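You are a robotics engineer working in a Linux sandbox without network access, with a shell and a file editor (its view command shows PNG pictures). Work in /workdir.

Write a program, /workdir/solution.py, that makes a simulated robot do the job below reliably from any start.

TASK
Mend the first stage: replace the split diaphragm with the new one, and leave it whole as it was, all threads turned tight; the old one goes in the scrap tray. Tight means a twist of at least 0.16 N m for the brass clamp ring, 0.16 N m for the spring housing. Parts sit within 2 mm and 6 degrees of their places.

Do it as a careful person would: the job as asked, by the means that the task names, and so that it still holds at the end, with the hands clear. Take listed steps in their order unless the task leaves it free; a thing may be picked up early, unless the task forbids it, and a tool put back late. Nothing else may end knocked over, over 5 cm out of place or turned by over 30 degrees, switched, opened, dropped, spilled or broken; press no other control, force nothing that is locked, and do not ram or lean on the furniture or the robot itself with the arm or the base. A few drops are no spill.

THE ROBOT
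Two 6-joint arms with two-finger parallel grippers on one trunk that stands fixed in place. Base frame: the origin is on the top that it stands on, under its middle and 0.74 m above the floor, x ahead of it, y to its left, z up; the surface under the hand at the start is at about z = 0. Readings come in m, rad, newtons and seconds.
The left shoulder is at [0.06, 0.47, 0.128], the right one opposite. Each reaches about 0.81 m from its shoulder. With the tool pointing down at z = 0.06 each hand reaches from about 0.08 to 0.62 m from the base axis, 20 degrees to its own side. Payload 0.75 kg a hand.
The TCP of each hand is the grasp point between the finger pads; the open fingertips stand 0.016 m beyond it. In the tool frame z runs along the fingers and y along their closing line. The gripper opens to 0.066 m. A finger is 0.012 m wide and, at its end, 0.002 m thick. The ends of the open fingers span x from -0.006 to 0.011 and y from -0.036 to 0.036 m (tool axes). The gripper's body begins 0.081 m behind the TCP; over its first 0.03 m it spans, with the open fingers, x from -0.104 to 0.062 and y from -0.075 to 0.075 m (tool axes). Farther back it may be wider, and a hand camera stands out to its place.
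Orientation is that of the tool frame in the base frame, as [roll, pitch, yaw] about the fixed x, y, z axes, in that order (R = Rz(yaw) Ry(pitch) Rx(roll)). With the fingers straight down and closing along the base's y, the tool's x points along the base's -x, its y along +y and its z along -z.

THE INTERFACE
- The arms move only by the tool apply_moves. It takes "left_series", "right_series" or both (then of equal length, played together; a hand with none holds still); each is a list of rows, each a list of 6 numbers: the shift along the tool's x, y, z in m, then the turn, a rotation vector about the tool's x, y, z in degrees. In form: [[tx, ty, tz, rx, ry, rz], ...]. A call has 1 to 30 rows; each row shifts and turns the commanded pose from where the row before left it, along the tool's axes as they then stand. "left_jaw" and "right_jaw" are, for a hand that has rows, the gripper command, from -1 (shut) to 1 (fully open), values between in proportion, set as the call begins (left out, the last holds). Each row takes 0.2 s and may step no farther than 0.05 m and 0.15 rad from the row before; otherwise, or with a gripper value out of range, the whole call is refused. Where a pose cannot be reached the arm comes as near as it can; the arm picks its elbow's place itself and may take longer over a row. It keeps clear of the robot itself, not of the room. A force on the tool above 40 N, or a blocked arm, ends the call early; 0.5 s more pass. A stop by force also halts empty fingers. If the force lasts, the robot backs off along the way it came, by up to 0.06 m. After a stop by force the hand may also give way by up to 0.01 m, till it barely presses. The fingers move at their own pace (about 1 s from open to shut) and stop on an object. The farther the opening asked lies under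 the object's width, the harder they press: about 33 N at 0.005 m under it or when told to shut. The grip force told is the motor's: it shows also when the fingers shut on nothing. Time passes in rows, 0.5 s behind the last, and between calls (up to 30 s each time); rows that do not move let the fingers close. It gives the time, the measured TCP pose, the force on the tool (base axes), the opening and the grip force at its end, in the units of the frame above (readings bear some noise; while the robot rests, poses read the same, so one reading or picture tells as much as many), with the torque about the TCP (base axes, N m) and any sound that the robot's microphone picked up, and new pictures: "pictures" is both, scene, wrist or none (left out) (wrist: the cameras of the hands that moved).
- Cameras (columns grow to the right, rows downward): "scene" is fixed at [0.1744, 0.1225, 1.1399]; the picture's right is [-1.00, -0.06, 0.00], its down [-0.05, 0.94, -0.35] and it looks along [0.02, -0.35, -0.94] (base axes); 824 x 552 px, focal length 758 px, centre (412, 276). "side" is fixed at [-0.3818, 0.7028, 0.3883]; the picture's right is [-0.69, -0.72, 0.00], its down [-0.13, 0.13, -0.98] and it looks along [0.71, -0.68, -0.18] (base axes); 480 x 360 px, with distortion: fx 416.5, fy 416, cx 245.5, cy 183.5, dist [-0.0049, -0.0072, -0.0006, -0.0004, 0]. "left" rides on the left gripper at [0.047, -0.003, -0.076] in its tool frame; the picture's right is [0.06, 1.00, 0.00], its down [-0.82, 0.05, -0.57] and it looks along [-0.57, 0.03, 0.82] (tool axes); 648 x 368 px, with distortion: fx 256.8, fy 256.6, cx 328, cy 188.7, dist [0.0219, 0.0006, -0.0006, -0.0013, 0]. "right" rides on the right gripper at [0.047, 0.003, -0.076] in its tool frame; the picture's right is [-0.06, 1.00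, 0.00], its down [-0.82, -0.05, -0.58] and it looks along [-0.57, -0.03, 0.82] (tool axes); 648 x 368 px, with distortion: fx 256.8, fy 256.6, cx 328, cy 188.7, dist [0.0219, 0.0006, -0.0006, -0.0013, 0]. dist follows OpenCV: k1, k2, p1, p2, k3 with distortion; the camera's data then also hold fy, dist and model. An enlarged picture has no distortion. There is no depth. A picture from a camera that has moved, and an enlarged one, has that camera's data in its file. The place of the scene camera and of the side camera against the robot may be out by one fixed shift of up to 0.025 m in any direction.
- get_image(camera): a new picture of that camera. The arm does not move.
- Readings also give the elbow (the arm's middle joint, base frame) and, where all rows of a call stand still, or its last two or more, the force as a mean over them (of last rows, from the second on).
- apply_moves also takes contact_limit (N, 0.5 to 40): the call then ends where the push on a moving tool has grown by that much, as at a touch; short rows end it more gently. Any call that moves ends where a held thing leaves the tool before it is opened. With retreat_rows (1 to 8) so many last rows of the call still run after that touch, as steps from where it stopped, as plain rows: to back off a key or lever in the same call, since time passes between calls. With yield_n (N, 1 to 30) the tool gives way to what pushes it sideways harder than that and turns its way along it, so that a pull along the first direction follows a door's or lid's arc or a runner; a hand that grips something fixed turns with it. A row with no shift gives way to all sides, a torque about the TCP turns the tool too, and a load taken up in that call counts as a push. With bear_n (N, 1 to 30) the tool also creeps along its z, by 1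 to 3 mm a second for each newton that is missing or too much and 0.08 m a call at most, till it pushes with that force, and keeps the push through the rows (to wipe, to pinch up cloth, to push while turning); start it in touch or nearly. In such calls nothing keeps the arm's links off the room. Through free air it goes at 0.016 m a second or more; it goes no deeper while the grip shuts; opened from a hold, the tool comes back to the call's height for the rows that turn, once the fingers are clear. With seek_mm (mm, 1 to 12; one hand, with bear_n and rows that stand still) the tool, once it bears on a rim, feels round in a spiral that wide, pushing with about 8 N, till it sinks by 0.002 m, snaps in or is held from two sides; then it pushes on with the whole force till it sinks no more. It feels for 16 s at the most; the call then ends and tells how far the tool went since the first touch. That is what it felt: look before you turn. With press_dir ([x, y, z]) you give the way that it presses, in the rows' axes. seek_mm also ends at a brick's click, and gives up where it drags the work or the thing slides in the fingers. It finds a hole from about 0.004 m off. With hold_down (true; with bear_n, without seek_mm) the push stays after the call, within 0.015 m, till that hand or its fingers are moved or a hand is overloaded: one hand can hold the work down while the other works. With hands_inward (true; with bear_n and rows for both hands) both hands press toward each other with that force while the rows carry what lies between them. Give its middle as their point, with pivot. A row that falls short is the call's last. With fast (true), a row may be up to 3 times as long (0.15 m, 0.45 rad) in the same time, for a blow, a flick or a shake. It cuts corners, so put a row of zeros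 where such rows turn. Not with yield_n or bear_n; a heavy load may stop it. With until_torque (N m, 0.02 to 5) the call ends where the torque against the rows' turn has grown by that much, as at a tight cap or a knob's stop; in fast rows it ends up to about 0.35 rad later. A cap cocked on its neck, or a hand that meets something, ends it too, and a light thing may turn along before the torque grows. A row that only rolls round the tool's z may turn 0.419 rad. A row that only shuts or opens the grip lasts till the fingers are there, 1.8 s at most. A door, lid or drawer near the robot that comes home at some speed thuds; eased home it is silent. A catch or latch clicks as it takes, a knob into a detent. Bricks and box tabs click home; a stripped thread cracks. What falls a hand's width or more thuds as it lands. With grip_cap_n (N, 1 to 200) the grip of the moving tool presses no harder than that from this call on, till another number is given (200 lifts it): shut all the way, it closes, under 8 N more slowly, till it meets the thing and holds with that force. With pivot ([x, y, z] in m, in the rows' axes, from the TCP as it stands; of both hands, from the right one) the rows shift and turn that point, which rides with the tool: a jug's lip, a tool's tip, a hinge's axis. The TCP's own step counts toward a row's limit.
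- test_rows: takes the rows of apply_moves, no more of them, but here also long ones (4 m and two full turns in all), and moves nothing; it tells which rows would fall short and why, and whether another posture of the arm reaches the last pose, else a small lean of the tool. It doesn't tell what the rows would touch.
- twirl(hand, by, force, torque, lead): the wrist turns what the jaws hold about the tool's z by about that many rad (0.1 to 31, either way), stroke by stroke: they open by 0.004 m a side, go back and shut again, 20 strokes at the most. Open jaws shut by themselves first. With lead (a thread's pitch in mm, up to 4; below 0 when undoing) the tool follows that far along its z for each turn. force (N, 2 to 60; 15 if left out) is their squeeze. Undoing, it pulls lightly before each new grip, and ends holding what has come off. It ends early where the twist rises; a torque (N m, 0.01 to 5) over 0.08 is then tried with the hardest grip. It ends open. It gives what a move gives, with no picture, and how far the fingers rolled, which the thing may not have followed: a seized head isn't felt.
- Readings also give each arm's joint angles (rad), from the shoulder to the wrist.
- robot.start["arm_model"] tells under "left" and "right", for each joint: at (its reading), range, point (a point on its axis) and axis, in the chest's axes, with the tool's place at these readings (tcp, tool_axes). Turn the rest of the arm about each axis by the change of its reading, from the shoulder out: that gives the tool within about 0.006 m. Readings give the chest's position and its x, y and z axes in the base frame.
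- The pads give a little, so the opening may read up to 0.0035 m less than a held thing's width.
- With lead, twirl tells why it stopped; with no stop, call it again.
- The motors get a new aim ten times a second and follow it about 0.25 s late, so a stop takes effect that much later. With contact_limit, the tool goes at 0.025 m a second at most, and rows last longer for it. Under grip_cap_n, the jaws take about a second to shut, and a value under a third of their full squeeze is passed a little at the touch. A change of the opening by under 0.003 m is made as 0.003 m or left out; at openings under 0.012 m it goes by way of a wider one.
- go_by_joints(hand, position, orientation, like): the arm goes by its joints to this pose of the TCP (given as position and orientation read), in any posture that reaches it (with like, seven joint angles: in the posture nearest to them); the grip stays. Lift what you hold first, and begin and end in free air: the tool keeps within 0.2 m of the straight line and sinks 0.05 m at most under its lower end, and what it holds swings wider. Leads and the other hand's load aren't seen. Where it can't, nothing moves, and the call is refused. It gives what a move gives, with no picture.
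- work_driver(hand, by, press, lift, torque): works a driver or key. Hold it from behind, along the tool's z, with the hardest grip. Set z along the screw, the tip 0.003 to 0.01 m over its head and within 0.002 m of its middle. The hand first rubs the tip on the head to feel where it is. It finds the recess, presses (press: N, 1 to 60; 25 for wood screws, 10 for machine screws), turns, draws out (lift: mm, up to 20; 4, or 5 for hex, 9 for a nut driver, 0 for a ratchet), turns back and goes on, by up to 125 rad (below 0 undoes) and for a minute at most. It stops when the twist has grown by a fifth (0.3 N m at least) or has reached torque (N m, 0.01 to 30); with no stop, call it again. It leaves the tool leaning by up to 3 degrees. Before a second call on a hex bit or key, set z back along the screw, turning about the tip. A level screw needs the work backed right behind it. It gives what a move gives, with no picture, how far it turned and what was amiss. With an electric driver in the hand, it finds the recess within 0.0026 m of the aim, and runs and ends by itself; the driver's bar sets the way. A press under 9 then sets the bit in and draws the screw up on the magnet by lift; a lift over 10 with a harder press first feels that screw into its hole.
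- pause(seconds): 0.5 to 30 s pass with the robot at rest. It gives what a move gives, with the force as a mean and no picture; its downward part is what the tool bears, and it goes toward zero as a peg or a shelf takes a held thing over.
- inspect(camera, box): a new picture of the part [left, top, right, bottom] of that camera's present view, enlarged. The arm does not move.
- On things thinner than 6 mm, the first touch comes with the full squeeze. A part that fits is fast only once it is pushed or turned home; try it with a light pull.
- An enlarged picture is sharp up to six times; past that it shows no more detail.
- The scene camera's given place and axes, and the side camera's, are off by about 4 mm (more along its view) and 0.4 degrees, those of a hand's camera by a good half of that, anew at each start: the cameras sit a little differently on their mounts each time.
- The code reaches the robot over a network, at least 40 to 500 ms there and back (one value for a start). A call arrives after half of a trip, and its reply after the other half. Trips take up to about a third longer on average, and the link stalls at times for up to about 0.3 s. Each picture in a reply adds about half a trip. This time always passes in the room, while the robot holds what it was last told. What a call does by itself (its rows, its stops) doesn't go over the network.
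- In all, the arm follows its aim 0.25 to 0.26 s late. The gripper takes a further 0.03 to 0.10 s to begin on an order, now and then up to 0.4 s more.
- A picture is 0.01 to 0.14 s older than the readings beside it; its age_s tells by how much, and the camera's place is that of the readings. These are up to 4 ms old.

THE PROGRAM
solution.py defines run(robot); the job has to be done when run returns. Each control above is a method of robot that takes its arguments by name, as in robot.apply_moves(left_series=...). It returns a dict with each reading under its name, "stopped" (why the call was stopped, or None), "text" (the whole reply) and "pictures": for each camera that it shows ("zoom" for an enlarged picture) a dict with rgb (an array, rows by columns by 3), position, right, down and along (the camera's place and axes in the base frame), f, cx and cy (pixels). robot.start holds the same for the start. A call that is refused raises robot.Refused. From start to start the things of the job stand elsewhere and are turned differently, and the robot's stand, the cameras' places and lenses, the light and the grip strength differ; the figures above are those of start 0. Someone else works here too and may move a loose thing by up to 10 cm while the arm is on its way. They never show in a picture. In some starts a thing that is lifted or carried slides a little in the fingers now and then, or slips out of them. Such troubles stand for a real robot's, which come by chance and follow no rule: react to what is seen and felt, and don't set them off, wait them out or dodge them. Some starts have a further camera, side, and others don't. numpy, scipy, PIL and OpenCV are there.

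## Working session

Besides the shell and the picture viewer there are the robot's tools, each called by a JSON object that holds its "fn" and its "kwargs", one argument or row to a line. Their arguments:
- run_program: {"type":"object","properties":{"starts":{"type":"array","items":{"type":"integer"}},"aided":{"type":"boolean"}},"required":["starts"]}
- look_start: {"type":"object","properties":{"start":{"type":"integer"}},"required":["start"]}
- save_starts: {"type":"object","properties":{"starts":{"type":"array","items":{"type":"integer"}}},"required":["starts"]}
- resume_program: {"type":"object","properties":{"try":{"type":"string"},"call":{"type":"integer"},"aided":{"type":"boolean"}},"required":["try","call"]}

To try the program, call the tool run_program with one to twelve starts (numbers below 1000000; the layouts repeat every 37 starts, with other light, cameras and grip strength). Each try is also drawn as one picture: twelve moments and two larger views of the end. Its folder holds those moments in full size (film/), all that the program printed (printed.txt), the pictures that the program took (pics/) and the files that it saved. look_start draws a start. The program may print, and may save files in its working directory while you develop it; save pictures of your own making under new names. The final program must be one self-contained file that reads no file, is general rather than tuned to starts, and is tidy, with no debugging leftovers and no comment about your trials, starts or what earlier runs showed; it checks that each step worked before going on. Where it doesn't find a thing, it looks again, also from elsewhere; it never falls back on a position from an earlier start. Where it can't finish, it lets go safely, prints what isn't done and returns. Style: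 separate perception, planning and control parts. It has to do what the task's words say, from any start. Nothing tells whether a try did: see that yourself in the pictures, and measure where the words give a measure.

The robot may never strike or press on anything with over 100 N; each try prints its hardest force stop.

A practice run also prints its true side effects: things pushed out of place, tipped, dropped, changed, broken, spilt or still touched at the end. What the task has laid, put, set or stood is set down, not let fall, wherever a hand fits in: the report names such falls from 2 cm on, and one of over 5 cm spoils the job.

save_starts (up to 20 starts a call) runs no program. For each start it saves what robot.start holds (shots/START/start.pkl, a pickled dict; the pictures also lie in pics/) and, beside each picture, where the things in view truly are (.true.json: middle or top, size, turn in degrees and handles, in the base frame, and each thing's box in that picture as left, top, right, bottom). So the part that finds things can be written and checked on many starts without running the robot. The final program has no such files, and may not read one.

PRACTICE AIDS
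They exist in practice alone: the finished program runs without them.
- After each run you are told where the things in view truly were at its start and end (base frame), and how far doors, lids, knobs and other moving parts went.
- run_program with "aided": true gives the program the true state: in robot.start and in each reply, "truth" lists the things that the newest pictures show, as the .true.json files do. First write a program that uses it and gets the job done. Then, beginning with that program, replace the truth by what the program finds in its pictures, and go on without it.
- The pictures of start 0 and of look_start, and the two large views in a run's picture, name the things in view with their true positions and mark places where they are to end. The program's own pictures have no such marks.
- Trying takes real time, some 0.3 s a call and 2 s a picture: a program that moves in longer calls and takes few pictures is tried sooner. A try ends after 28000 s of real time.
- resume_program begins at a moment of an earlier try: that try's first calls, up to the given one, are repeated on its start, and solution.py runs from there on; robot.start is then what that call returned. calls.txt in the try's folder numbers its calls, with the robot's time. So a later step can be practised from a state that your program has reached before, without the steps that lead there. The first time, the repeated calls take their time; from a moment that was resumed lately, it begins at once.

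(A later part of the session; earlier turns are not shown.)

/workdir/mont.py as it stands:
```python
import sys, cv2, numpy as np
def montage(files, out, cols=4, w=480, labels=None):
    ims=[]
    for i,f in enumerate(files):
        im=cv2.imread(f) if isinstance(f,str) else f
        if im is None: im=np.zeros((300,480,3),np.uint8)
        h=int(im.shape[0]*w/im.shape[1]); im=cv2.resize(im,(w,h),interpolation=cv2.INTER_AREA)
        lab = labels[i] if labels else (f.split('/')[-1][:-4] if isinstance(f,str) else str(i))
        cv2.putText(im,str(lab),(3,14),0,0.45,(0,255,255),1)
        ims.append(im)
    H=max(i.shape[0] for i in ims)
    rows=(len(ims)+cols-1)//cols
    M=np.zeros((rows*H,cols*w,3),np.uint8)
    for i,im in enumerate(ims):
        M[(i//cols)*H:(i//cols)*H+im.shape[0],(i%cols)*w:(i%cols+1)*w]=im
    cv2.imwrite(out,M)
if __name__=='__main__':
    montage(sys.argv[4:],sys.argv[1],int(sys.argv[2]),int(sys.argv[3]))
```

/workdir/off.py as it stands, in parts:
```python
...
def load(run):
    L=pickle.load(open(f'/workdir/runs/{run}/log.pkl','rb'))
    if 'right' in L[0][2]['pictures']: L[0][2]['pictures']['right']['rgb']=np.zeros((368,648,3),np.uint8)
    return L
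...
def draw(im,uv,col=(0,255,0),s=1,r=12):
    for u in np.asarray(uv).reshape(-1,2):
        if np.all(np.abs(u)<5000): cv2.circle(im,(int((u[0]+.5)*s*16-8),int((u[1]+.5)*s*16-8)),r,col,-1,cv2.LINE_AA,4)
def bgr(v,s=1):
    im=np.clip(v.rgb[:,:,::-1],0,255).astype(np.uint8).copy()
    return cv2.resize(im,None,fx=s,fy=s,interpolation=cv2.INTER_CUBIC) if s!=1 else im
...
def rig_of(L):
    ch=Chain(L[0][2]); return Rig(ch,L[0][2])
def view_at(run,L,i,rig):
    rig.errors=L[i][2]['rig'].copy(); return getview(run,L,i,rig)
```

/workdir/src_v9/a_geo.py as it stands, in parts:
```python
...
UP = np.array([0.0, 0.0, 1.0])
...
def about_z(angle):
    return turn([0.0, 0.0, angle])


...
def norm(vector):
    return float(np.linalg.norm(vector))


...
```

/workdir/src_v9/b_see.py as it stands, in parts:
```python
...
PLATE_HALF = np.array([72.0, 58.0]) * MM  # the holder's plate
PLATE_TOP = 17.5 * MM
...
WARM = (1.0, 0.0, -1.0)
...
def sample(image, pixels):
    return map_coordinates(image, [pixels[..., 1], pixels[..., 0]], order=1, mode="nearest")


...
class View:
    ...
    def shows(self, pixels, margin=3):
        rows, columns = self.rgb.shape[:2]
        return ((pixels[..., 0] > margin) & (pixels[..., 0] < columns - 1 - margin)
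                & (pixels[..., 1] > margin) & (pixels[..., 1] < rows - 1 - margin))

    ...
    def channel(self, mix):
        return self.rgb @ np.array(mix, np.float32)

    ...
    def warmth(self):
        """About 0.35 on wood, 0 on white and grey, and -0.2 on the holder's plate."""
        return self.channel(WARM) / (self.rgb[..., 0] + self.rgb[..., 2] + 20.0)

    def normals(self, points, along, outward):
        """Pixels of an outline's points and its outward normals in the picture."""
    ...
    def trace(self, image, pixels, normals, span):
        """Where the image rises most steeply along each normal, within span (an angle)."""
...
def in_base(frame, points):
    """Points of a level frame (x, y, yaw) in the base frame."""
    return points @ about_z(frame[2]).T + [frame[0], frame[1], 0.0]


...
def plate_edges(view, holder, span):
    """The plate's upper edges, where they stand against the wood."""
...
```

```bash
cd /workdir && cat src/b_see.py
```

```text
# =============================================================================
# Perception
# =============================================================================

PLATE_HALF = np.array([72.0, 58.0]) * MM  # the holder's plate
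PLATE_TOP = 17.5 * MM
TRAY_HALF = np.array([55.0, 45.0]) * MM
TRAY_RIM, TRAY_FLOOR = 22 * MM, 4 * MM
BOARD_TOP = 17 * MM                       # where the new diaphragm is offered
HOUSING_TOP = 143.3 * MM
HOUSING_HOLE = 3.9 * MM
FINGERTIP = 16.0 * MM                     # beyond the TCP
FULL_OPENING = 66.0 * MM

# The housing on its side.
LYING_TILT = 1.83
LYING_PROFILE = np.array([(0, 24, 35), (22, 13, 13)]) * MM  # from above: places from its middle on, half widths
LYING_MIDDLE = 24 * MM                                      # its middle's height
LYING_NECK = np.array([28, 0, 16.5]) * MM                   # from the table under its middle

# One open finger's outline near its end as the camera sees it: from, to, outward (tool frame, mm).
FINGER_OUTLINE = [((8.7, 33.0, 16.0), (-0.9, 33.0, 16.0), (0, -1, 0)),
                  ((-0.9, 33.0, 16.0), (-2.8, 33.2, 10.0), (-1, 0, 0)),
                  ((8.5, 35.3, 16.0), (7.2, 40.0, 16.0), (1, 0, 0))]

# Mixes of red, green and blue.
RED = (1.0, 0.0, 0.0)
BRIGHT = (0.33, 0.34, 0.33)
WARM = (1.0, 0.0, -1.0)


def picture_pose(picture):
    axes = np.array([picture["right"], picture["down"], picture["along"]], float).T
    return np.array(picture["position"], float), Rotation.from_matrix(axes).as_matrix()


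def sample(image, pixels):
    return map_coordinates(image, [pixels[..., 1], pixels[..., 0]], order=1, mode="nearest")


def soften(gaps, scale):
    """Residuals whose squares grow only slowly beyond scale, so that stray edges count little."""
    return np.sign(gaps) * scale * np.sqrt(np.log1p((gaps / scale) ** 2))


class Rig:
    """The arm and its camera as they truly are.

    The errors are six joint offsets, the camera's shift and turn on its seat, and a lift.
    """

    SPREAD = np.r_[1e-5, 0.004, 0.004, 0.08, 0.08, 0.08, [2.5 * MM] * 3, [0.004] * 3, 1.5 * MM]

    def __init__(self, chain, reading):
        self.chain = chain
        tcp, axes = read_pose(reading)
        place, view = picture_pose(reading["pictures"]["right"])
        self.seat = axes.T @ (place - tcp), axes.T @ view
        self.errors = np.zeros(13)
        self.whole_view = View(reading["pictures"]["right"], self, chain.home)

    @property
    def offsets(self):
        return self.errors[:6]

    def joints_of(self, picture, seed):
        """The joint readings at which a picture was taken."""
        place, view = picture_pose(picture)
        axes = view @ self.seat[1].T
        return self.chain.inverse(place - axes @ self.seat[0], axes, seed)

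    def tool(self, joints):
        tcp, axes = self.chain.forward(joints + self.offsets)
        return tcp + self.errors[12] * UP, axes

    def joints_for(self, tcp, axes, seed):
        return self.chain.inverse(tcp - self.errors[12] * UP, axes, seed + self.offsets) - self.offsets

    def camera_in_tool(self):
        return self.seat[0] + self.errors[6:9], turn(self.errors[9:12]) @ self.seat[1]

    def camera(self, joints):
        tcp, axes = self.tool(joints)
        place, view = self.camera_in_tool()
        return tcp + axes @ place, axes @ view


def read_pose(reading):
    return (np.array(reading["right_position"], float),
            Rotation.from_euler("xyz", reading["right_orientation"]).as_matrix())


class View:
    """A picture of the hand camera, placed by the rig."""

    def __init__(self, picture, rig, seed, opening=FULL_OPENING):
        self.rgb = np.asarray(picture["rgb"], np.float32)
        self.opening = opening
        self.focal = np.array([picture["f"], picture.get("fy", picture["f"])], float)
        self.centre = np.array([picture["cx"], picture["cy"]], float) - 0.5
        self.distortion = picture.get("dist")
        self.rig = rig
        self.joints = rig.joints_of(picture, seed)
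        self.place()

    def place(self):
        self.position, self.axes = self.rig.camera(self.joints)

    def from_tool(self, points):
        tcp, axes = self.rig.tool(self.joints)
        return tcp + np.asarray(points) @ axes.T

    def project(self, points):
        local = (np.asarray(points) - self.position) @ self.axes
        depth = np.maximum(local[..., 2], 1e-3)
        x, y = local[..., 0] / depth, local[..., 1] / depth
        if self.distortion is not None:
            k1, k2, p1, p2, k3 = self.distortion
            r = np.minimum(x * x + y * y, 4.0)
            gain = 1 + r * (k1 + r * (k2 + r * k3))
            x, y = (x * gain + 2 * p1 * x * y + p2 * (r + 2 * x * x),
                    y * gain + 2 * p2 * x * y + p1 * (r + 2 * y * y))
        return np.stack([x, y], -1) * self.focal + self.centre

    def shows(self, pixels, margin=3):
        rows, columns = self.rgb.shape[:2]
        return ((pixels[..., 0] > margin) & (pixels[..., 0] < columns - 1 - margin)
                & (pixels[..., 1] > margin) & (pixels[..., 1] < rows - 1 - margin))

    def sees(self, points):
        """Which points are in the picture and not behind a finger."""
        tcp, axes = self.rig.tool(self.joints)
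        eye = self.rig.camera_in_tool()[0]
        rays = (points - tcp) @ axes - eye
        to_tips = (FINGERTIP - eye[2]) / np.maximum(rays[..., 2:], 1e-6)
        to_back = (eye[0] + 10 * MM) / np.maximum(-rays[..., :1], 1e-6)
        crossing = eye + rays * np.minimum(np.minimum(to_tips, to_back), 1.0)
        hidden = (np.abs(crossing[..., 1]) > self.opening / 2 - 0.5 * MM) & (crossing[..., 0] < 10 * MM)
        return self.shows(self.project(points)) & ~hidden

    def channel(self, mix):
        return self.rgb @ np.array(mix, np.float32)

    def lightness(self):
        return np.log(self.channel(BRIGHT) + 12.0)

    def warmth(self):
        """About 0.35 on wood, 0 on white and grey, and -0.2 on the holder's plate."""
        return self.channel(WARM) / (self.rgb[..., 0] + self.rgb[..., 2] + 20.0)

    def normals(self, points, along, outward):
        """Pixels of an outline's points and its outward normals in the picture."""
        pixels = self.project(points)
        tangent = self.project(points + 1e-5 * along) - pixels
        normal = np.stack([tangent[:, 1], -tangent[:, 0]], -1)
        normal /= np.linalg.norm(normal, axis=1, keepdims=True) + 1e-12
        side = np.sum((self.project(points + 1e-5 * outward) - pixels) * normal, axis=1)
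        return pixels, normal * np.where(side < 0, -1.0, 1.0)[:, None]

    def trace(self, image, pixels, normals, span):
        """Where the image rises most steeply along each normal, within span (an angle)."""
        reach = max(span * self.focal[0], 2.5)
        steps = np.arange(-reach - 2, reach + 2, 0.2)
        profile = sample(image, pixels[:, None] + steps[None, :, None] * normals[:, None])
        slope = gaussian_filter1d(profile, 5, axis=1, order=1)[:, 10:-10] * 5
        best = slope.argmax(axis=1)
        edges = pixels + steps[10:-10][best][:, None] * normals
        inside = (best > 0) & (best < slope.shape[1] - 1) & self.shows(edges)
        return edges, np.where(inside, slope.max(axis=1), 0.0)

    def from_above(self, image, low, high, z, cell):
        """The image spread on a level plane, and which of its cells are in view."""
        x, y = np.meshgrid(np.arange(low[0], high[0], cell), np.arange(low[1], high[1], cell), indexing="ij")
        points = np.stack([x, y, np.full_like(x, z)], -1)
        return sample(image, self.project(points)), self.sees(points), points


class Edges:
    """Edge points found in a view, with the model points that they belong to."""

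    def __init__(self, view, model, edges, normals, good):
        self.view, self.model = view, model[good]
        self.edges, self.normals, self.good = edges[good], normals[good], good

    def misfit(self, points):
        """Distances of the placed model points from their edges, in mrad."""
        gap = np.sum((self.view.project(points) - self.edges) * self.normals, axis=1)
        return 1e3 * gap / self.view.focal[0]


def in_base(frame, points):
    """Points of a level frame (x, y, yaw) in the base frame."""
    return points @ about_z(frame[2]).T + [frame[0], frame[1], 0.0]


def ring_points(radius, z, count=72, arc=np.pi, middle=0.0):
    """Points of a level circle about the z axis, and their outward directions."""
    angles = middle + arc * np.linspace(-1, 1, count, endpoint=False)
    outward = np.stack([np.cos(angles), np.sin(angles), np.zeros(count)], -1)
    return radius * outward + z * UP, outward


def peaks(places, scores, floor, apart):
    """The few places that score best, no two of them close together."""
    best = []
    while len(best) < 3 and np.any(scores > floor):
        best.append(places[scores.argmax()])
        scores = np.where(np.linalg.norm((places - best[-1])[:, :2], axis=1) < apart, floor, scores)
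    return best


def spot_outline(view, likeness, profile, z, near, reach, floor):
    """Where, as (x, y, yaw), a level outline best covers the cells whose likeness is 1, not -1.

    The outline's profile holds places along its middle line and its half widths there.
    """
    along, half = profile
    cell, size = 3 * MM, reach + np.hypot(along[-1], half[-1]) + 20 * MM
    values, seen, points = view.from_above(np.clip(likeness, -1.0, 1.0), near[:2] - size, near[:2] + size, z, cell)
    values = np.where(seen, values + 1.0, 0.0).astype(np.float32)
    x, y = np.meshgrid(*[np.arange(-38, 39) * cell] * 2, indexing="ij")
    yaws, scores = np.arange(0, 2 * np.pi, 0.06), []
    for yaw in yaws:
        u, v = np.cos(yaw) * x + np.sin(yaw) * y, np.cos(yaw) * y - np.sin(yaw) * x
        out = np.maximum(abs(u) - along[-1], abs(v) - np.interp(u, along, half))
        inner, outer = (out < 0) & (out > -25 * MM), (out > 0) & (out < 18 * MM)
        stencil = (inner / inner.sum() - outer / outer.sum()).astype(np.float32)
        scores.append(cv2.filter2D(values, -1, stencil, borderType=cv2.BORDER_CONSTANT))
    allowed = np.linalg.norm(points[..., :2] - near[:2], axis=-1) < reach
    poses = np.dstack([points[..., :2], yaws[np.argmax(scores, axis=0)]])
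    return peaks(poses[allowed], np.max(scores, axis=0)[allowed], floor, along[-1])


def spot_plate(view, near, reach):
    """Rough (x, y, yaw) of the holder, whose plate is bluish, or None."""
    bluish = np.where(view.channel(BRIGHT) > 150, -1.0, (0.12 - view.warmth()) / 0.2)
    return next(iter(spot_outline(view, bluish, PLATE_HALF[:, None], PLATE_TOP, near, reach, 0.75)), None)


def spot_tray(view, near, reach):
    """(x, y, yaw) of the red tray, or None."""
    red, green, blue = np.moveaxis(view.rgb + 8.0, -1, 0)
    redness = np.log(red * blue / green ** 2) / 0.2 - 1.8
    return next(iter(spot_outline(view, redness, TRAY_HALF[:, None], 0.75 * TRAY_RIM, near, reach, 0.9)), None)


def spot_lying_housing(view, near, reach):
    """For each silvery patch that could be the housing on its side, guesses at its neck's place and its tilt."""
    bright = view.channel(BRIGHT)
    silvery = np.minimum((0.07 - view.warmth()) / 0.04, (bright / np.median(bright) - 0.65) / 0.1)
    return [[(in_base((x, y, yaw), LYING_NECK), LYING_TILT * about_z(yaw)[:2, 1])
             for yaw in heading + 0.07 * np.array([0, 1, -1, 2, -2, 3, -3])]
            for x, y, heading in spot_outline(view, silvery, LYING_PROFILE, LYING_MIDDLE, near, reach, 1.1)]


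def spot_blue_disc(view, near, reach):
    """Rough place of the blue diaphragm near a place of about its height, or None."""
    cell = 1 * MM
    red, _, blue = np.moveaxis(view.rgb + 10.0, -1, 0)
    values, seen, points = view.from_above(np.log(blue / red), near[:2] - reach, near[:2] + reach, near[2], cell)
    values = np.where(seen, np.clip(values / 0.2 - 2.8, -1.0, 1.0), -1.0).astype(np.float32)
    out = np.hypot(*np.meshgrid(*[np.arange(-24, 25) * cell] * 2))
    disc, around = (out > 7 * MM) & (out < 12 * MM), (out > 16 * MM) & (out < 24 * MM)
    score = cv2.filter2D(values, -1, (disc / disc.sum() - around / around.sum()).astype(np.float32))
    peak = np.unravel_index(score.argmax(), score.shape)
    return points[peak] if score[peak] > 1.1 else None


def plate_edges(view, holder, span):
    """The plate's upper edges, where they stand against the wood."""
    spread = np.linspace(-0.9, 0.9, 30)[:, None]
    sides = np.array([[1.0, 0, 0], [-1.0, 0, 0], [0, 1.0, 0], [0, -1.0, 0]])
    half = np.r_[PLATE_HALF, 0.0]
    model = np.vstack([(side + spread * np.cross(UP, side)) * half + PLATE_TOP * UP for side in sides])
    points = in_base(holder, model)
    outward = np.repeat(sides, len(spread), axis=0) @ about_z(holder[2]).T
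    pixels, normals = view.normals(points, np.cross(UP, outward), outward)
    edges, strength = view.trace(view.channel(WARM), pixels, normals, span)
    beside = normals * max(2.5, 0.008 * view.focal[0])
    warmth = view.warmth()
    good = ((strength > 3) & (sample(warmth, edges - beside) < 0.0) & (sample(warmth, edges + beside) > 0.12)
            & (np.sum((view.position - points) * outward, axis=1) < span * 0.2))
    return Edges(view, model, edges, normals, good)


def housing_edges(view, holder, span):
    """The rim of the black hole in the housing's top."""
    model, outward = ring_points(HOUSING_HOLE, HOUSING_TOP, 40)
    outward = outward @ about_z(holder[2]).T
    pixels, normals = view.normals(in_base(holder, model), np.cross(UP, outward), outward)
    edges, strength = view.trace(view.lightness(), pixels, normals, span)
    return Edges(view, model, edges, normals, strength > 0.05)


def finger_edges(view, span):
    """The outlines of the two open fingertips against a lighter ground."""
    model, along, outward = [], [], []
    for side in (-1.0, 1.0):
        for start, end, out in FINGER_OUTLINE:
            start, end, out = (np.array(v) * [1.0, side, 1.0] * MM for v in (start, end, out))
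            for share in np.linspace(0.15, 0.85, 12):
                model.append(start + share * (end - start))
                along.append((end - start) / norm(end - start))
                outward.append(out / MM)
    model = np.array(model)
    axes = view.rig.tool(view.joints)[1]
    pixels, normals = view.normals(view.from_tool(model), np.array(along) @ axes.T, np.array(outward) @ axes.T)
    edges, strength = view.trace(np.log(view.channel(RED) + 30.0), pixels, normals, span)
    return Edges(view, model, edges, normals, strength > 0.05)


def calibrate(rig, holder, views, finger_view=None, spans=(0.02, 0.01)):
    """Fit the rig's errors and the holder's place to views of the closed first stage.

    Returns the holder's place and the share of the expected edge points that fit.
    """
    everything = views + ([finger_view] if finger_view else [])
    for span in spans:
        for view in everything:
            view.place()
        fixed = [plate_edges(view, holder, span) for view in views]
        if span < 0.035:
            fixed += [housing_edges(view, holder, span) for view in views]
        fingers = [finger_edges(finger_view, span)] if finger_view else []

        def gaps(values):
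            rig.errors = values[:13]
            for view in everything:
                view.place()
            parts = [found.misfit(in_base(values[13:], found.model)) for found in fixed]
            parts += [found.misfit(found.view.from_tool(found.model)) for found in fingers] * 2
            return np.concatenate(parts)

        def costs(values):
            return np.r_[soften(gaps(values), 100 * span) / (250 * span), values[:13] / Rig.SPREAD]

        values = least_squares(costs, np.r_[rig.errors, holder], max_nfev=25,
                               x_scale=np.r_[Rig.SPREAD, 0.02, 0.02, 0.1]).x
        fitting, holder = np.sum(np.abs(gaps(values)) < 2.5), values[13:]
    return holder, fitting / (110.0 * len(views) + 144 * len(fingers))


def follow_holder(view, holder, spans=(0.04, 0.015, 0.008)):
    """The holder's place by its plate's edges, and how many edge points bear it out."""
    for span in spans:
        found = plate_edges(view, holder, span)

        def gaps(values):
            return found.misfit(in_base(values, found.model))

        before = holder
        holder = least_squares(lambda v: np.r_[soften(gaps(v), 100 * span), (v - before) / [0.02, 0.02, 0.2]],
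                               holder, x_scale=[0.01, 0.01, 0.1], max_nfev=25).x
    return holder, int(np.sum(np.abs(gaps(holder)) < 2.5))


class Shape:
    """A round part as the camera sees it, in mm from the middle of its underside.

    Its circles are (radius, height); its solids, which may hide them, (bore, radius, from, to).
    """

    COUNT = 72

    def __init__(self, circles, solids):
        self.solids = np.array(solids) * MM
        self.points = np.array([ring_points(radius * MM, z * MM, self.COUNT)[0] for radius, z in circles])

    def placed(self, place, tilt=LEVEL):
        return place + self.points @ turn([tilt[0], tilt[1], 0.0]).T

    def hides(self, place, points, eye):
        """Which points it hides from an eye when it stands level at a place."""
        starts, rays = points - place, eye - points
        nearest = -np.sum((starts * rays)[..., :2], axis=-1) / np.sum(rays[..., :2] ** 2, axis=-1)
        hidden = np.zeros(points.shape[:-1], bool)
        for bore, radius, low, high in self.solids:
            enters, leaves = np.clip(np.sort([(z - starts[..., 2]) / rays[..., 2] for z in (low, high)], 0), 0.002, 1)
            shares = np.array([enters, leaves, np.clip(nearest, enters, leaves)])
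            out = np.linalg.norm((starts + shares[..., None] * rays)[..., :2], axis=-1)
            hidden |= (leaves > enters) & (out.min(axis=0) < radius) & (out.max(axis=0) > bore)
        return hidden


BODY_SHAPE = Shape([(13.65, 88.9), (15.2, 90), (20.15, 83), (21.15, 81), (22.6, 74.1)],
                   [(13.8, 15.1, 82, 88.8), (0, 20, 74, 81)])
DIAPHRAGM_SHAPE = Shape([(13.15, 2.3), (6.55, 2.4), (4.55, 11.6), (3.72, 12.5)],
                        [(0, 13.0, 0, 2.1), (0, 4.4, 2.3, 11.5)])
THRUST_RING_SHAPE = Shape([(13.1, 7.3), (9.55, 7.3), (12.5, 7.9), (10.15, 7.9), (13.1, 0.5), (9.55, 0.5)],
                          [(9.7, 12.95, 0.4, 7.3)])
CLAMP_RING_SHAPE = Shape([(10.55, 17.85), (18.6, 18.1), (10.6, 14.8)],
                         [(10.7, 18.4, 14.9, 17.9), (15, 19.5, 0, 16.5)])
PAD_SHAPE = Shape([(8.85, 7.45), (5.15, 16.5), (4.13, 17.5), (8.87, 0.2)],
                  [(0, 8.7, 0, 7.3), (0, 5, 7.5, 16.3)])
SPRING_SHAPE = Shape([(10.07, 35.2), (9.05, 36.2), (10.05, 27.7)],
                     [(0, 9.9, 27.8, 35), (0, 9.3, 0, 27.8)])
HOUSING_SHAPE = Shape([(3.9, 71.3), (12.85, 71.3), (15.1, 69.2)],
                      [(0, 24, 0, 24), (0, 20, 24, 45), (0, 14.8, 45, 69)])
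LYING_SHAPE = Shape([(24, -64), (21.7, -64.5), (15.1, 4.7)],  # the housing from the middle of its neck
                    [(0, 23.7, -64.2, -30), (0, 19, -30, -17), (0, 14.8, -17, 4.5)])


class EdgeMap:
    """How sharply a view's colours change, and which way."""

    def __init__(self, view, blur):
        down, right = np.gradient(cv2.GaussianBlur(view.rgb, (0, 0), blur) * 2.5 * blur, axis=(0, 1))
        self.tensor = np.stack([right * right, right * down, down * down], -1).mean(axis=2).astype(np.float32)

    def response(self, pixels, normals):
        """From 0 up: how clearly an edge with these normals runs through these pixels."""
        flat = pixels.reshape(-1, pixels.shape[-2], 2).astype(np.float32)
        values = np.concatenate([cv2.remap(self.tensor, flat[first:first + 30000], None, cv2.INTER_LINEAR)
                                 for first in range(0, len(flat), 30000)])
        xx, xy, yy = np.moveaxis(values.reshape(pixels.shape[:-1] + (3,)), -1, 0)
        across = xx * normals[..., 0] ** 2 + 2 * xy * normals[..., 0] * normals[..., 1] + yy * normals[..., 1] ** 2
        return np.log(np.maximum((across + 9.0) / (3 * np.abs(xx + yy - across) + 9.0), 1.0))


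def circle_normals(pixels):
    along = np.roll(pixels, -1, -2) - np.roll(pixels, 1, -2)
    return along[..., ::-1] * [1.0, -1.0] / (np.linalg.norm(along, axis=-1, keepdims=True) + 1e-9)


@dataclass
class Sighting:
    place: np.ndarray
    tilt: np.ndarray
    share: float         # of the expected edges that were seen


def in_sight(view, shape, place, others, tilt):
    """Which of the shape's points are to be seen; others are the (shape, place) that may hide them."""
    eye = place + (view.position - place) @ turn([tilt[0], tilt[1], 0.0])
    visible = view.sees(shape.placed(place, tilt)) & ~shape.hides(place, shape.placed(place), eye)
    for other, where in others:
        visible &= ~other.hides(where, shape.placed(place, tilt), view.position)
    return visible


def search_shape(view, shape, place, shifts, blur, others=(), tilt=LEVEL, every=1):
    """Scores of the shape at each shift from a place; blur is a length at that place."""
    visible = in_sight(view, shape, place, others, tilt)[:, ::every]
    edges = EdgeMap(view, max(0.8, blur * view.focal[0] / norm(view.position - place)))
    scores = []
    for some in np.array_split(shifts, len(shifts) // 2000 + 1):
        pixels = view.project(some[:, None, None] + shape.placed(place, tilt)[:, ::every])
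        scores.append((np.minimum(edges.response(pixels, circle_normals(pixels)), 3.5) * visible).sum(axis=(1, 2)))
    return np.concatenate(scores) / max(visible.sum(), 30)


def lattice(reach, step, ray=UP, depths=(0.0,)):
    """A level square grid of shifts, repeated at some depths along a ray."""
    across = np.arange(-reach, reach + step / 2, step)
    return np.array([[x, y, 0.0] + depth * ray for x in across for y in across for depth in depths])


def spot_standing(view, shape, places):
    """The few among these places at which a part of this shape most clearly seems to stand."""
    places = places[view.sees(places)]
    tiles = np.unique(np.floor(places / 0.04), axis=0, return_inverse=True)[1].ravel()
    scores = np.zeros(len(places))
    for tile in np.unique(tiles):
        some = places[tiles == tile]
        middle = some.mean(axis=0)
        scores[tiles == tile] = search_shape(view, shape, middle, some - middle, 1.0 * MM, every=2)
    return peaks(places, scores, 0.5, 15 * MM)


def fit_shape(view, shape, guess, reach=6 * MM, doubt=0.7 * MM, sway=0.01, others=(), tilt=LEVEL):
    """Find a part near a guess, whose height is known to within doubt and its tilt to within sway."""
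    ray = view.position - shape.placed(guess)[0].mean(axis=0)
    ray, place = ray / ray[2], guess
    for span, step, depths in ((reach, 0.5 * MM, (0.0,) if doubt < MM else np.linspace(-2, 2, 5) * doubt),
                               (0.6 * MM, 0.15 * MM, np.linspace(-1, 1, 5) * doubt)):
        shifts = lattice(span, step, ray, depths)
        scores = search_shape(view, shape, place, shifts, 0.6 * step, others, tilt)
        place = place + shifts[(scores - 0.03 * ((place[2] + shifts[:, 2] - guess[2]) / doubt) ** 2).argmax()]
    edges, pose = EdgeMap(view, 1.1), np.r_[place, tilt]
    prior, spread = np.r_[guess[2], tilt], np.array([doubt, sway, sway])
    for span in (4.0, 2.5, 1.5):
        pixels = view.project(shape.placed(pose[:3], pose[3:]))
        normals, steps = circle_normals(pixels), np.arange(-span - 1, span + 1.1, 0.2)
        profile = edges.response(pixels + steps[:, None, None, None] * normals, normals)
        profile = gaussian_filter1d(profile, 3, axis=0)
        best, visible = profile.argmax(axis=0), in_sight(view, shape, pose[:3], others, pose[3:])
        good = visible & (profile.max(axis=0) > 0.7) & (np.abs(steps[best]) <= span)
        found, weight = pixels + steps[best][..., None] * normals, 2.0 * np.sqrt(16 / max(good.sum(), 16))

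        def costs(values):
            gaps = np.sum((view.project(shape.placed(values[:3], values[3:])) - found) * normals, axis=-1)
            return np.r_[weight * soften(gaps[good], 0.4 * span), (values[2:] - prior) / spread]

        pose = least_squares(costs, pose, x_scale=[MM, MM, MM, 0.05, 0.05], max_nfev=15).x
    return Sighting(pose[:3], pose[3:], good.sum() / max(visible.sum(), 40))


def fit_best(view, shape, guesses, **doubts):
    """The first clear fit from these guesses (place, tilt), or else the best of them."""
    fits = []
    for place, tilt in guesses:
        fits.append(fit_shape(view, shape, place, tilt=tilt, **doubts))
        if fits[-1].share > 0.65:
            break
    return max(fits, key=lambda fit: fit.share)
```

```bash
cd /workdir
python3 mont.py pics/m175.png 2 700 runs/054_start175/c067_zoom.png runs/054_start175/c068_zoom.png runs/054_start175/c073_zoom.png runs/054_start175/c079_zoom.png runs/054_start173/c405_zoom.png runs/054_start173/c407_right.png; ls runs/054_start175/film; cat e31.py; cat ds.sh
```

```text
00_0s.png
01_51s.png
02_102s.png
03_186s.png
04_293s.png
05_453s.png
06_658s.png
07_812s.png
08_1000s.png
09_1301s.png
10_1599s.png
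11_1845s.png
def tru(r,part):
    r.get_image(camera='right'); t=r.truth[NAMES[part.name][0]]; b=r.truth['first stage body']['centre']
    return [round((t['centre'][0]-b[0])*1e3),round((t['centre'][1]-b[1])*1e3),round(t['foot_top_z'][0]*1e3)],t['tilt']
_pick=Job.pick; DONE=set(); RNG=None
def pick(job,part):
    _pick(job,part); arm=job.arm
    if part in DONE or RNG.random()<0.35: DONE.add(part); return
    DONE.add(part); dz=RNG.choice([-0.006,0.0,0.005]); side=RNG.choice([0.0,0.0,0.004])
    arm.travel(arm.where(job.point)+[-side,side,dz],point=job.point); z=arm.where(job.point)[2]; w=arm.gripped
    arm.set_jaws(w+0.004); arm.set_jaws(0.0); arm.set_jaws(0.0); arm.gripped=w
    print('>> drop',part.name,'#',arm.robot.n,'from',round(z*1e3),'side',side,'w',round(arm.opening*1e3),tru(arm.robot,part))
    arm.relax()
Job.pick=pick
def main(r):
    global RNG
    RNG=np.random.default_rng(int(abs(r.start['right_position'][0])*1e4+abs(r.start['right_position'][2])*1e5))
    import builtins; globals()['TRIES']=4
    job=Job(r); r.job=job; go_on(job,0,6)
#!/bin/bash
for d in runs/$1_start*; do echo "--- $d"; grep -h ">> \|Trying to\|Traceback\|GAVE UP\|ALL DONE\|MOVED first" $d/out.txt | sed 's/Trying to [^:]*: /   T: /; s/it slipped out.*/slip/; s/it is nowhere.*/nowhere/; s/spring with its guide/spring/' | uniq -c | cut -c6-110; done
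```

View /workdir/pics/m175.png

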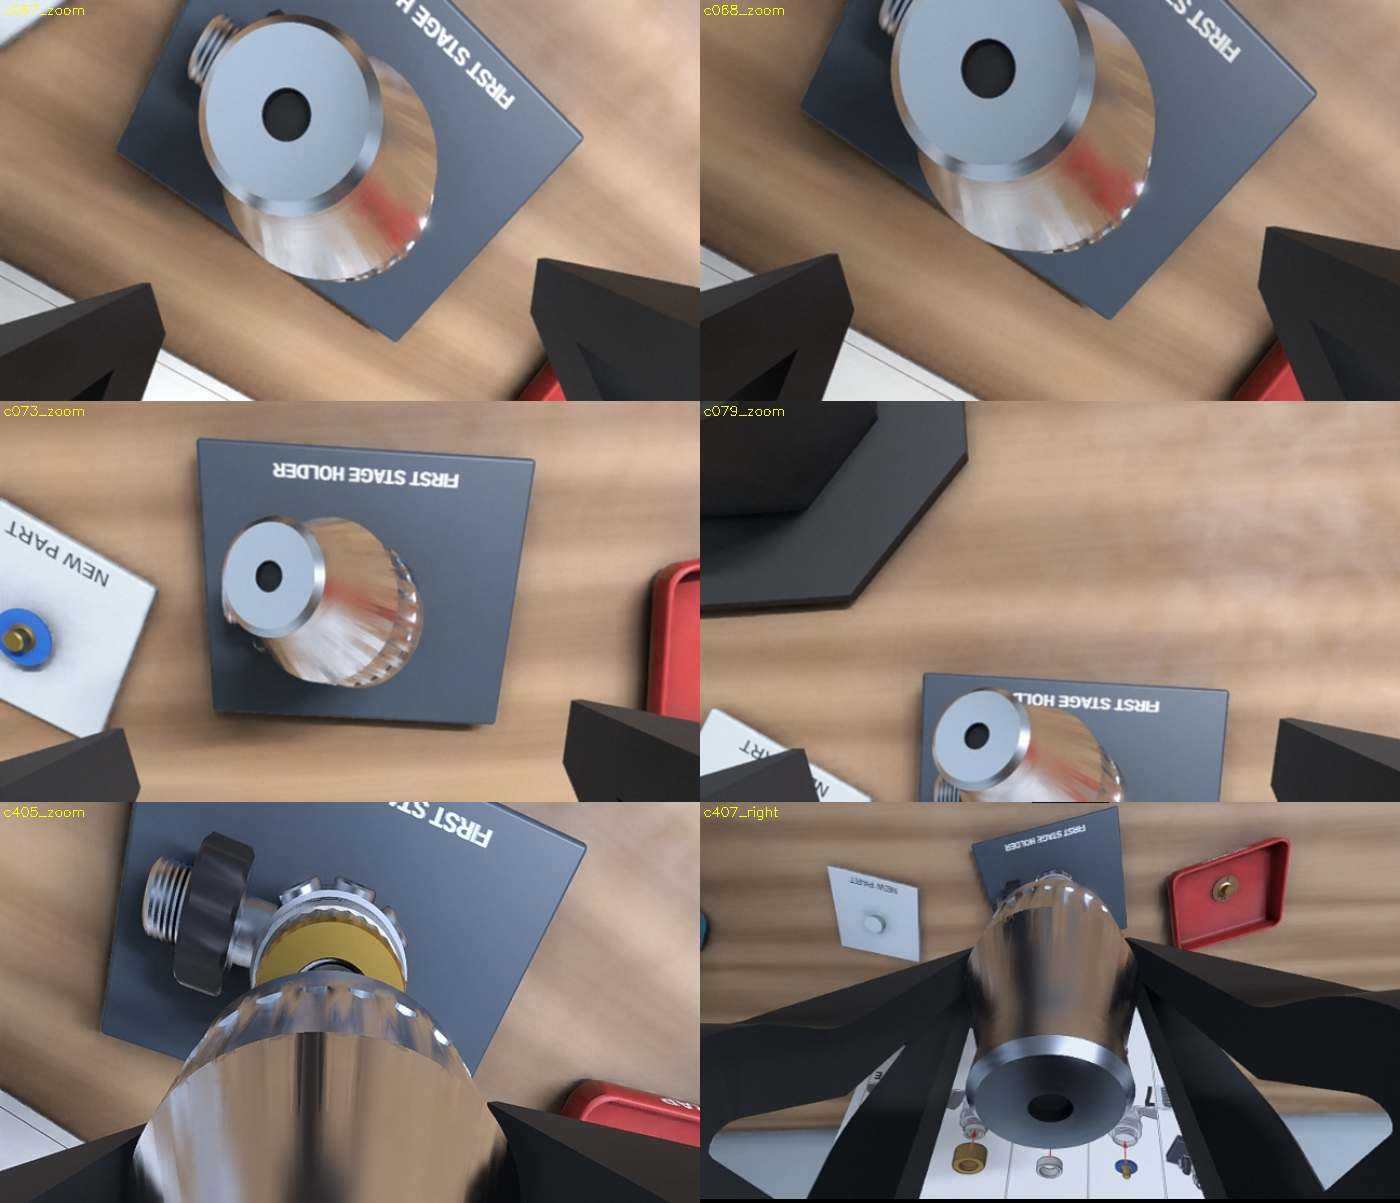

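```bash
cd /workdir && cat > t33.py <<'E'
import re,glob,numpy as np
rows=[]
for f in sorted(glob.glob('runs/04[89]_start*/out.txt')+glob.glob('runs/054_start*/out.txt')+glob.glob('runs/036_start*/out.txt')+glob.glob('runs/030_start*/out.txt')):
    last=None; seq=[]
    for l in open(f):
        m=re.match(r'  #(\d+) holder \[\s*([-\d.]+)\s+([-\d.]+)\s*\] ([-\d.]+) n=(\d+)',l)
        if m:
            p=np.array([float(m[2]),float(m[3])]); 
            if last is not None: seq.append((int(m[5]),np.linalg.norm(p-last),int(m[1])))
            last=p
        if 'GAVE' in l or 'not where' in l: break
    if seq:
        lo=min(seq); rows.append(lo[0]); print(f.split('/')[1],'min n',lo[0],'shift %.1f'%lo[1],'#',lo[2],'max shift %.1f'%max(s[1] for s in seq)) if lo[0]<36 else None
print(sorted(rows))
E
python3 t33.py; cat src/a_geo.py | sed -n 1,140p; sed -n 80,140p src/z_dev.py
```

```text
054_start173 min n 0 shift 169.5 # 407 max shift 169.5
[0, 44, 44, 45, 46, 47, 47, 48, 48, 48, 49, 50, 50, 51, 51, 51, 51, 51, 51, 51, 51, 51, 52, 52, 52, 53, 53, 53, 53, 54, 54, 54, 54, 55, 55, 55, 55, 56, 56, 56, 56, 57, 57, 57, 57, 58, 59, 59, 59, 60, 60, 60, 61, 61, 62, 63, 64, 64, 65, 72]
"""Replace the split diaphragm of a regulator's first stage, using the right arm.

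Pictures of the holder first tell how the arm and its camera differ from their readings.
The upper parts are then taken off and stood on the table, the diaphragm is changed, and
all goes back on in reverse order.  Each part is measured with the hand camera before it
is taken, while it is held and after it is let go.

The file has four parts: geometry, perception, planning and control.  The job at the end
strings them together.  Lengths are in metres and angles in radians.
"""
import itertools
from contextlib import suppress
from dataclasses import dataclass, replace
from functools import partial

import cv2
import numpy as np
from scipy.ndimage import gaussian_filter1d, map_coordinates
from scipy.optimize import least_squares
from scipy.spatial.transform import Rotation

MM = 1e-3
UP = np.array([0.0, 0.0, 1.0])
UPRIGHT = (0.0, 0.0)  # the tool's lean: about the line along which the fingers close, and sideways
LEVEL = (0.0, 0.0)    # a part's tilt: about the base's x and y


class Trouble(Exception):
    """A step could not be done."""


# =============================================================================
# Geometry
# =============================================================================

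def turn(vector):
    """Rotation matrix of a rotation vector."""
    return cv2.Rodrigues(np.asarray(vector, float))[0]


def turn_vector(matrix):
    return Rotation.from_matrix(matrix).as_rotvec()


def about_z(angle):
    return turn([0.0, 0.0, angle])


def pointing_down(yaw, lean=UPRIGHT):
    """Tool axes with the fingers down; at yaw 0 the camera is on the robot's side."""
    return about_z(yaw) @ turn([lean[1], 0.0, 0.0]) @ turn([0.0, lean[0], 0.0]) @ np.diag([-1.0, 1.0, -1.0])


def at_height(xy, z):
    return np.array([xy[0], xy[1], z], float)


def norm(vector):
    return float(np.linalg.norm(vector))


class Chain:
    """Kinematics of the six moving joints of the right arm, in the base frame."""

    MOVING = [0, 1, 3, 4, 5, 6]

    def __init__(self, start):
        model = start["arm_model"]["right"]
        chest = np.array(start["chest position"], float)
        self.home = np.array(model["at"], float)[self.MOVING]
        self.points = np.array(model["point"], float)[self.MOVING] + chest
        axes = np.array(model["axis"], float)[self.MOVING]
        self.axes = axes / np.linalg.norm(axes, axis=1, keepdims=True)
        self.tcp = np.array(model["tcp"], float) + chest
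        self.tool = Rotation.from_matrix(np.array(model["tool_axes"], float).T).as_matrix()

    def _walk(self, joints):
        rot, shift, frames = np.eye(3), np.zeros(3), []
        for point, axis, angle in zip(self.points, self.axes, joints - self.home):
            frames.append((rot @ point + shift, rot @ axis))
            step = turn(axis * angle)
            shift = shift + rot @ (point - step @ point)
            rot = rot @ step
        return rot @ self.tcp + shift, rot @ self.tool, frames

    def forward(self, joints):
        return self._walk(joints)[:2]

    def jacobian(self, joints, point=(0.0, 0.0, 0.0)):
        """Motion of a point that rides with the tool, and the tool's turn, per joint."""
        tcp, axes, frames = self._walk(joints)
        origins, directions = (np.array(column) for column in zip(*frames))
        return np.vstack([np.cross(directions, tcp + axes @ point - origins).T, directions.T])

    def inverse(self, position, axes, seed):
        joints = np.array(seed, float)
        for _ in range(40):
            tcp, now = self.forward(joints)
            error = np.r_[position - tcp, turn_vector(axes @ now.T)]
            if norm(error) < 1e-7:
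                return joints
            step = np.linalg.lstsq(self.jacobian(joints), error, rcond=1e-6)[0]
            joints += step * min(1.0, 0.4 / np.abs(step).max())
        raise Trouble("a pose is out of the arm's reach")
    return job,d
def go_on(job,first,last=99):
    for i,(words,action) in enumerate(job.steps()):
        if first<=i<=last:
            job.stage=i; MARK(job,'stage')
            if not job.attempt(words,action): print('GAVE UP',words); MARK(job,'gaveup'); break
    else: print('ALL DONE')
    job.withdraw(); job.arm.robot.get_image(camera='scene')
_recover=Job.recover
def recover(job):
    MARK(job,'trouble'); _recover(job)
Job.recover=recover
spy('spot_standing',lambda o,*a,**k: print(f'  #{LOG.n} standing {[(p*1e3).round().tolist() for p in o]}'))
def run(robot):
    global LOG
    with open('out.txt','w',buffering=1) as f, contextlib.redirect_stdout(f):
        r=LOG=Log(robot)
        try: main(r)
        except Exception:
            traceback.print_exc(file=f)
            with contextlib.suppress(Exception): MARK(r.job,'failed'); r.get_image(camera='right'); print([t for t in r.log[-1][2].get('truth',[]) if t['name'] in sum(NAMES.values(),[])])
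        finally: r.save()
```

```bash
cd /workdir && cat off.py | head -60
```

```text
# offline helpers on top of src
import pickle,sys,glob,time
exec(''.join(open(f).read() for f in sorted(glob.glob('/workdir/src/[a-e]_*.py'))))
np.set_printoptions(precision=3, suppress=True, linewidth=170)
from mont import montage
def load(run):
    L=pickle.load(open(f'/workdir/runs/{run}/log.pkl','rb'))
    if 'right' in L[0][2]['pictures']: L[0][2]['pictures']['right']['rgb']=np.zeros((368,648,3),np.uint8)
    return L
def pic(run,L,i):
    P=L[i][2]['pictures']; name=list(P)[0]; d=dict(P[name]); d['rgb']=cv2.imread(f'/workdir/runs/{run}/c{i:03d}_{name}.png')[:,:,::-1]; return d
def seedq(L,i):
    while 'right_joint angles' not in L[i][2]: i-=1
    return np.array(L[i][2]['right_joint angles'])[Chain.MOVING]
def wid(L,i):
    while 'right_gripper_width' not in L[i][2]: i-=1
    return L[i][2]['right_gripper_width']
def getview(run,L,i,rig): return View(pic(run,L,i),rig,seedq(L,i),wid(L,i))
def draw(im,uv,col=(0,255,0),s=1,r=12):
    for u in np.asarray(uv).reshape(-1,2):
        if np.all(np.abs(u)<5000): cv2.circle(im,(int((u[0]+.5)*s*16-8),int((u[1]+.5)*s*16-8)),r,col,-1,cv2.LINE_AA,4)
def bgr(v,s=1):
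    im=np.clip(v.rgb[:,:,::-1],0,255).astype(np.uint8).copy()
    return cv2.resize(im,None,fx=s,fy=s,interpolation=cv2.INTER_CUBIC) if s!=1 else im
def hit(v,uv,z):
    n=(np.asarray(uv,float)-v.centre)/v.focal
    if v.distortion is not None: n=cv2.undistortPoints(n.reshape(-1,1,2),np.eye(3),np.array(v.distortion,float)).reshape(n.shape)
    d=np.concatenate([n,np.ones(n.shape[:-1]+(1,))],-1)@v.axes.T
    return v.position+d*((z-v.position[2])/d[...,2:3])
def truth(r): return {t['name']:t for t in r.get('truth',[])}
def rig_of(L):
    ch=Chain(L[0][2]); return Rig(ch,L[0][2])
def view_at(run,L,i,rig):
    rig.errors=L[i][2]['rig'].copy(); return getview(run,L,i,rig)
```

```bash
cd /workdir && cat > t34.py <<'E'
from off import *
ims=[];lab=[]
for run,i,h in (('054_start173',405,(0.2858,-0.3277,4.872)),('054_start173',373,(0.2858,-0.3277,4.872)),('054_start173',222,(0.2858,-0.3277,4.872)),('054_start173',21,(0.2878,-0.3281,4.85))):
    L=load(run); rig=rig_of(L); v=view_at(run,L,i,rig); h=np.array(h)
    e=plate_edges(v,h,0.008); im=bgr(v)
    spread = np.linspace(-0.9, 0.9, 30)[:, None]
    sides = np.array([[1.0, 0, 0], [-1.0, 0, 0], [0, 1.0, 0], [0, -1.0, 0]])
    model = np.vstack([(side + spread * np.cross(UP, side)) * np.r_[PLATE_HALF, 0.0] + PLATE_TOP * UP for side in sides])
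    pts=in_base(h,model); outward = np.repeat(sides, len(spread), axis=0) @ about_z(h[2]).T
    px,nm=v.normals(pts,np.cross(UP,outward),outward); ed,st=v.trace(v.channel(WARM),px,nm,0.008)
    b=nm*max(2.5,0.008*v.focal[0]); w=v.warmth()
    for k in range(4):
        s=slice(30*k,30*k+30); sh=v.shows(px[s])
        print(i,k,'shown',sh.sum(),'facing',(np.sum((v.position-pts)*outward,1)[s]<0.0016).sum(),'in',np.median(sample(w,ed-b)[s][sh]).round(2) if sh.any() else '', 'out',np.percentile(sample(w,ed+b)[s][sh],[10,50,90]).round(2) if sh.any() else '','st',np.median(st[s][sh]).round(1) if sh.any() else '')
    draw(im,px,(0,0,255),r=30); draw(im,e.edges,r=36); ims.append(im); lab.append(f'{i} n={len(e.edges)}')
montage(ims,'pics/t34.png',2,700,lab)
E
python3 t34.py
```

```text
405 0 shown 20 facing 30 in -0.19 out [0.12 0.13 0.15] st 10.8
405 1 shown 30 facing 30 in -0.16 out [0.09 0.11 0.16] st 20.5
405 2 shown 30 facing 30 in 0.15 out [0.08 0.15 0.16] st 0.3
405 3 shown 6 facing 30 in -0.13 out [0.06 0.06 0.07] st 16.1
373 0 shown 19 facing 30 in -0.19 out [0.13 0.14 0.16] st 13.1
373 1 shown 30 facing 30 in -0.16 out [0.   0.1  0.12] st 21.0
373 2 shown 30 facing 30 in -0.12 out [-0.04  0.16  0.41] st 11.6
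373 3 shown 4 facing 30 in -0.16 out [0.06 0.06 0.07] st 16.6
222 0 shown 20 facing 30 in -0.19 out [0.13 0.14 0.16] st 12.8
222 1 shown 30 facing 30 in -0.16 out [0.01 0.1  0.12] st 20.6
222 2 shown 30 facing 30 in -0.08 out [-0.16 -0.02  0.17] st 0.8
222 3 shown 6 facing 30 in -0.17 out [0.06 0.06 0.07] st 16.0
21 0 shown 21 facing 30 in -0.19 out [0.12 0.13 0.15] st 11.7
21 1 shown 30 facing 30 in -0.18 out [0.09 0.12 0.13] st 20.1
21 2 shown 30 facing 30 in -0.15 out [-0.02  0.14  0.16] st 11.7
21 3 shown 9 facing 30 in -0.14 out [0.06 0.07 0.07] st 15.8
```

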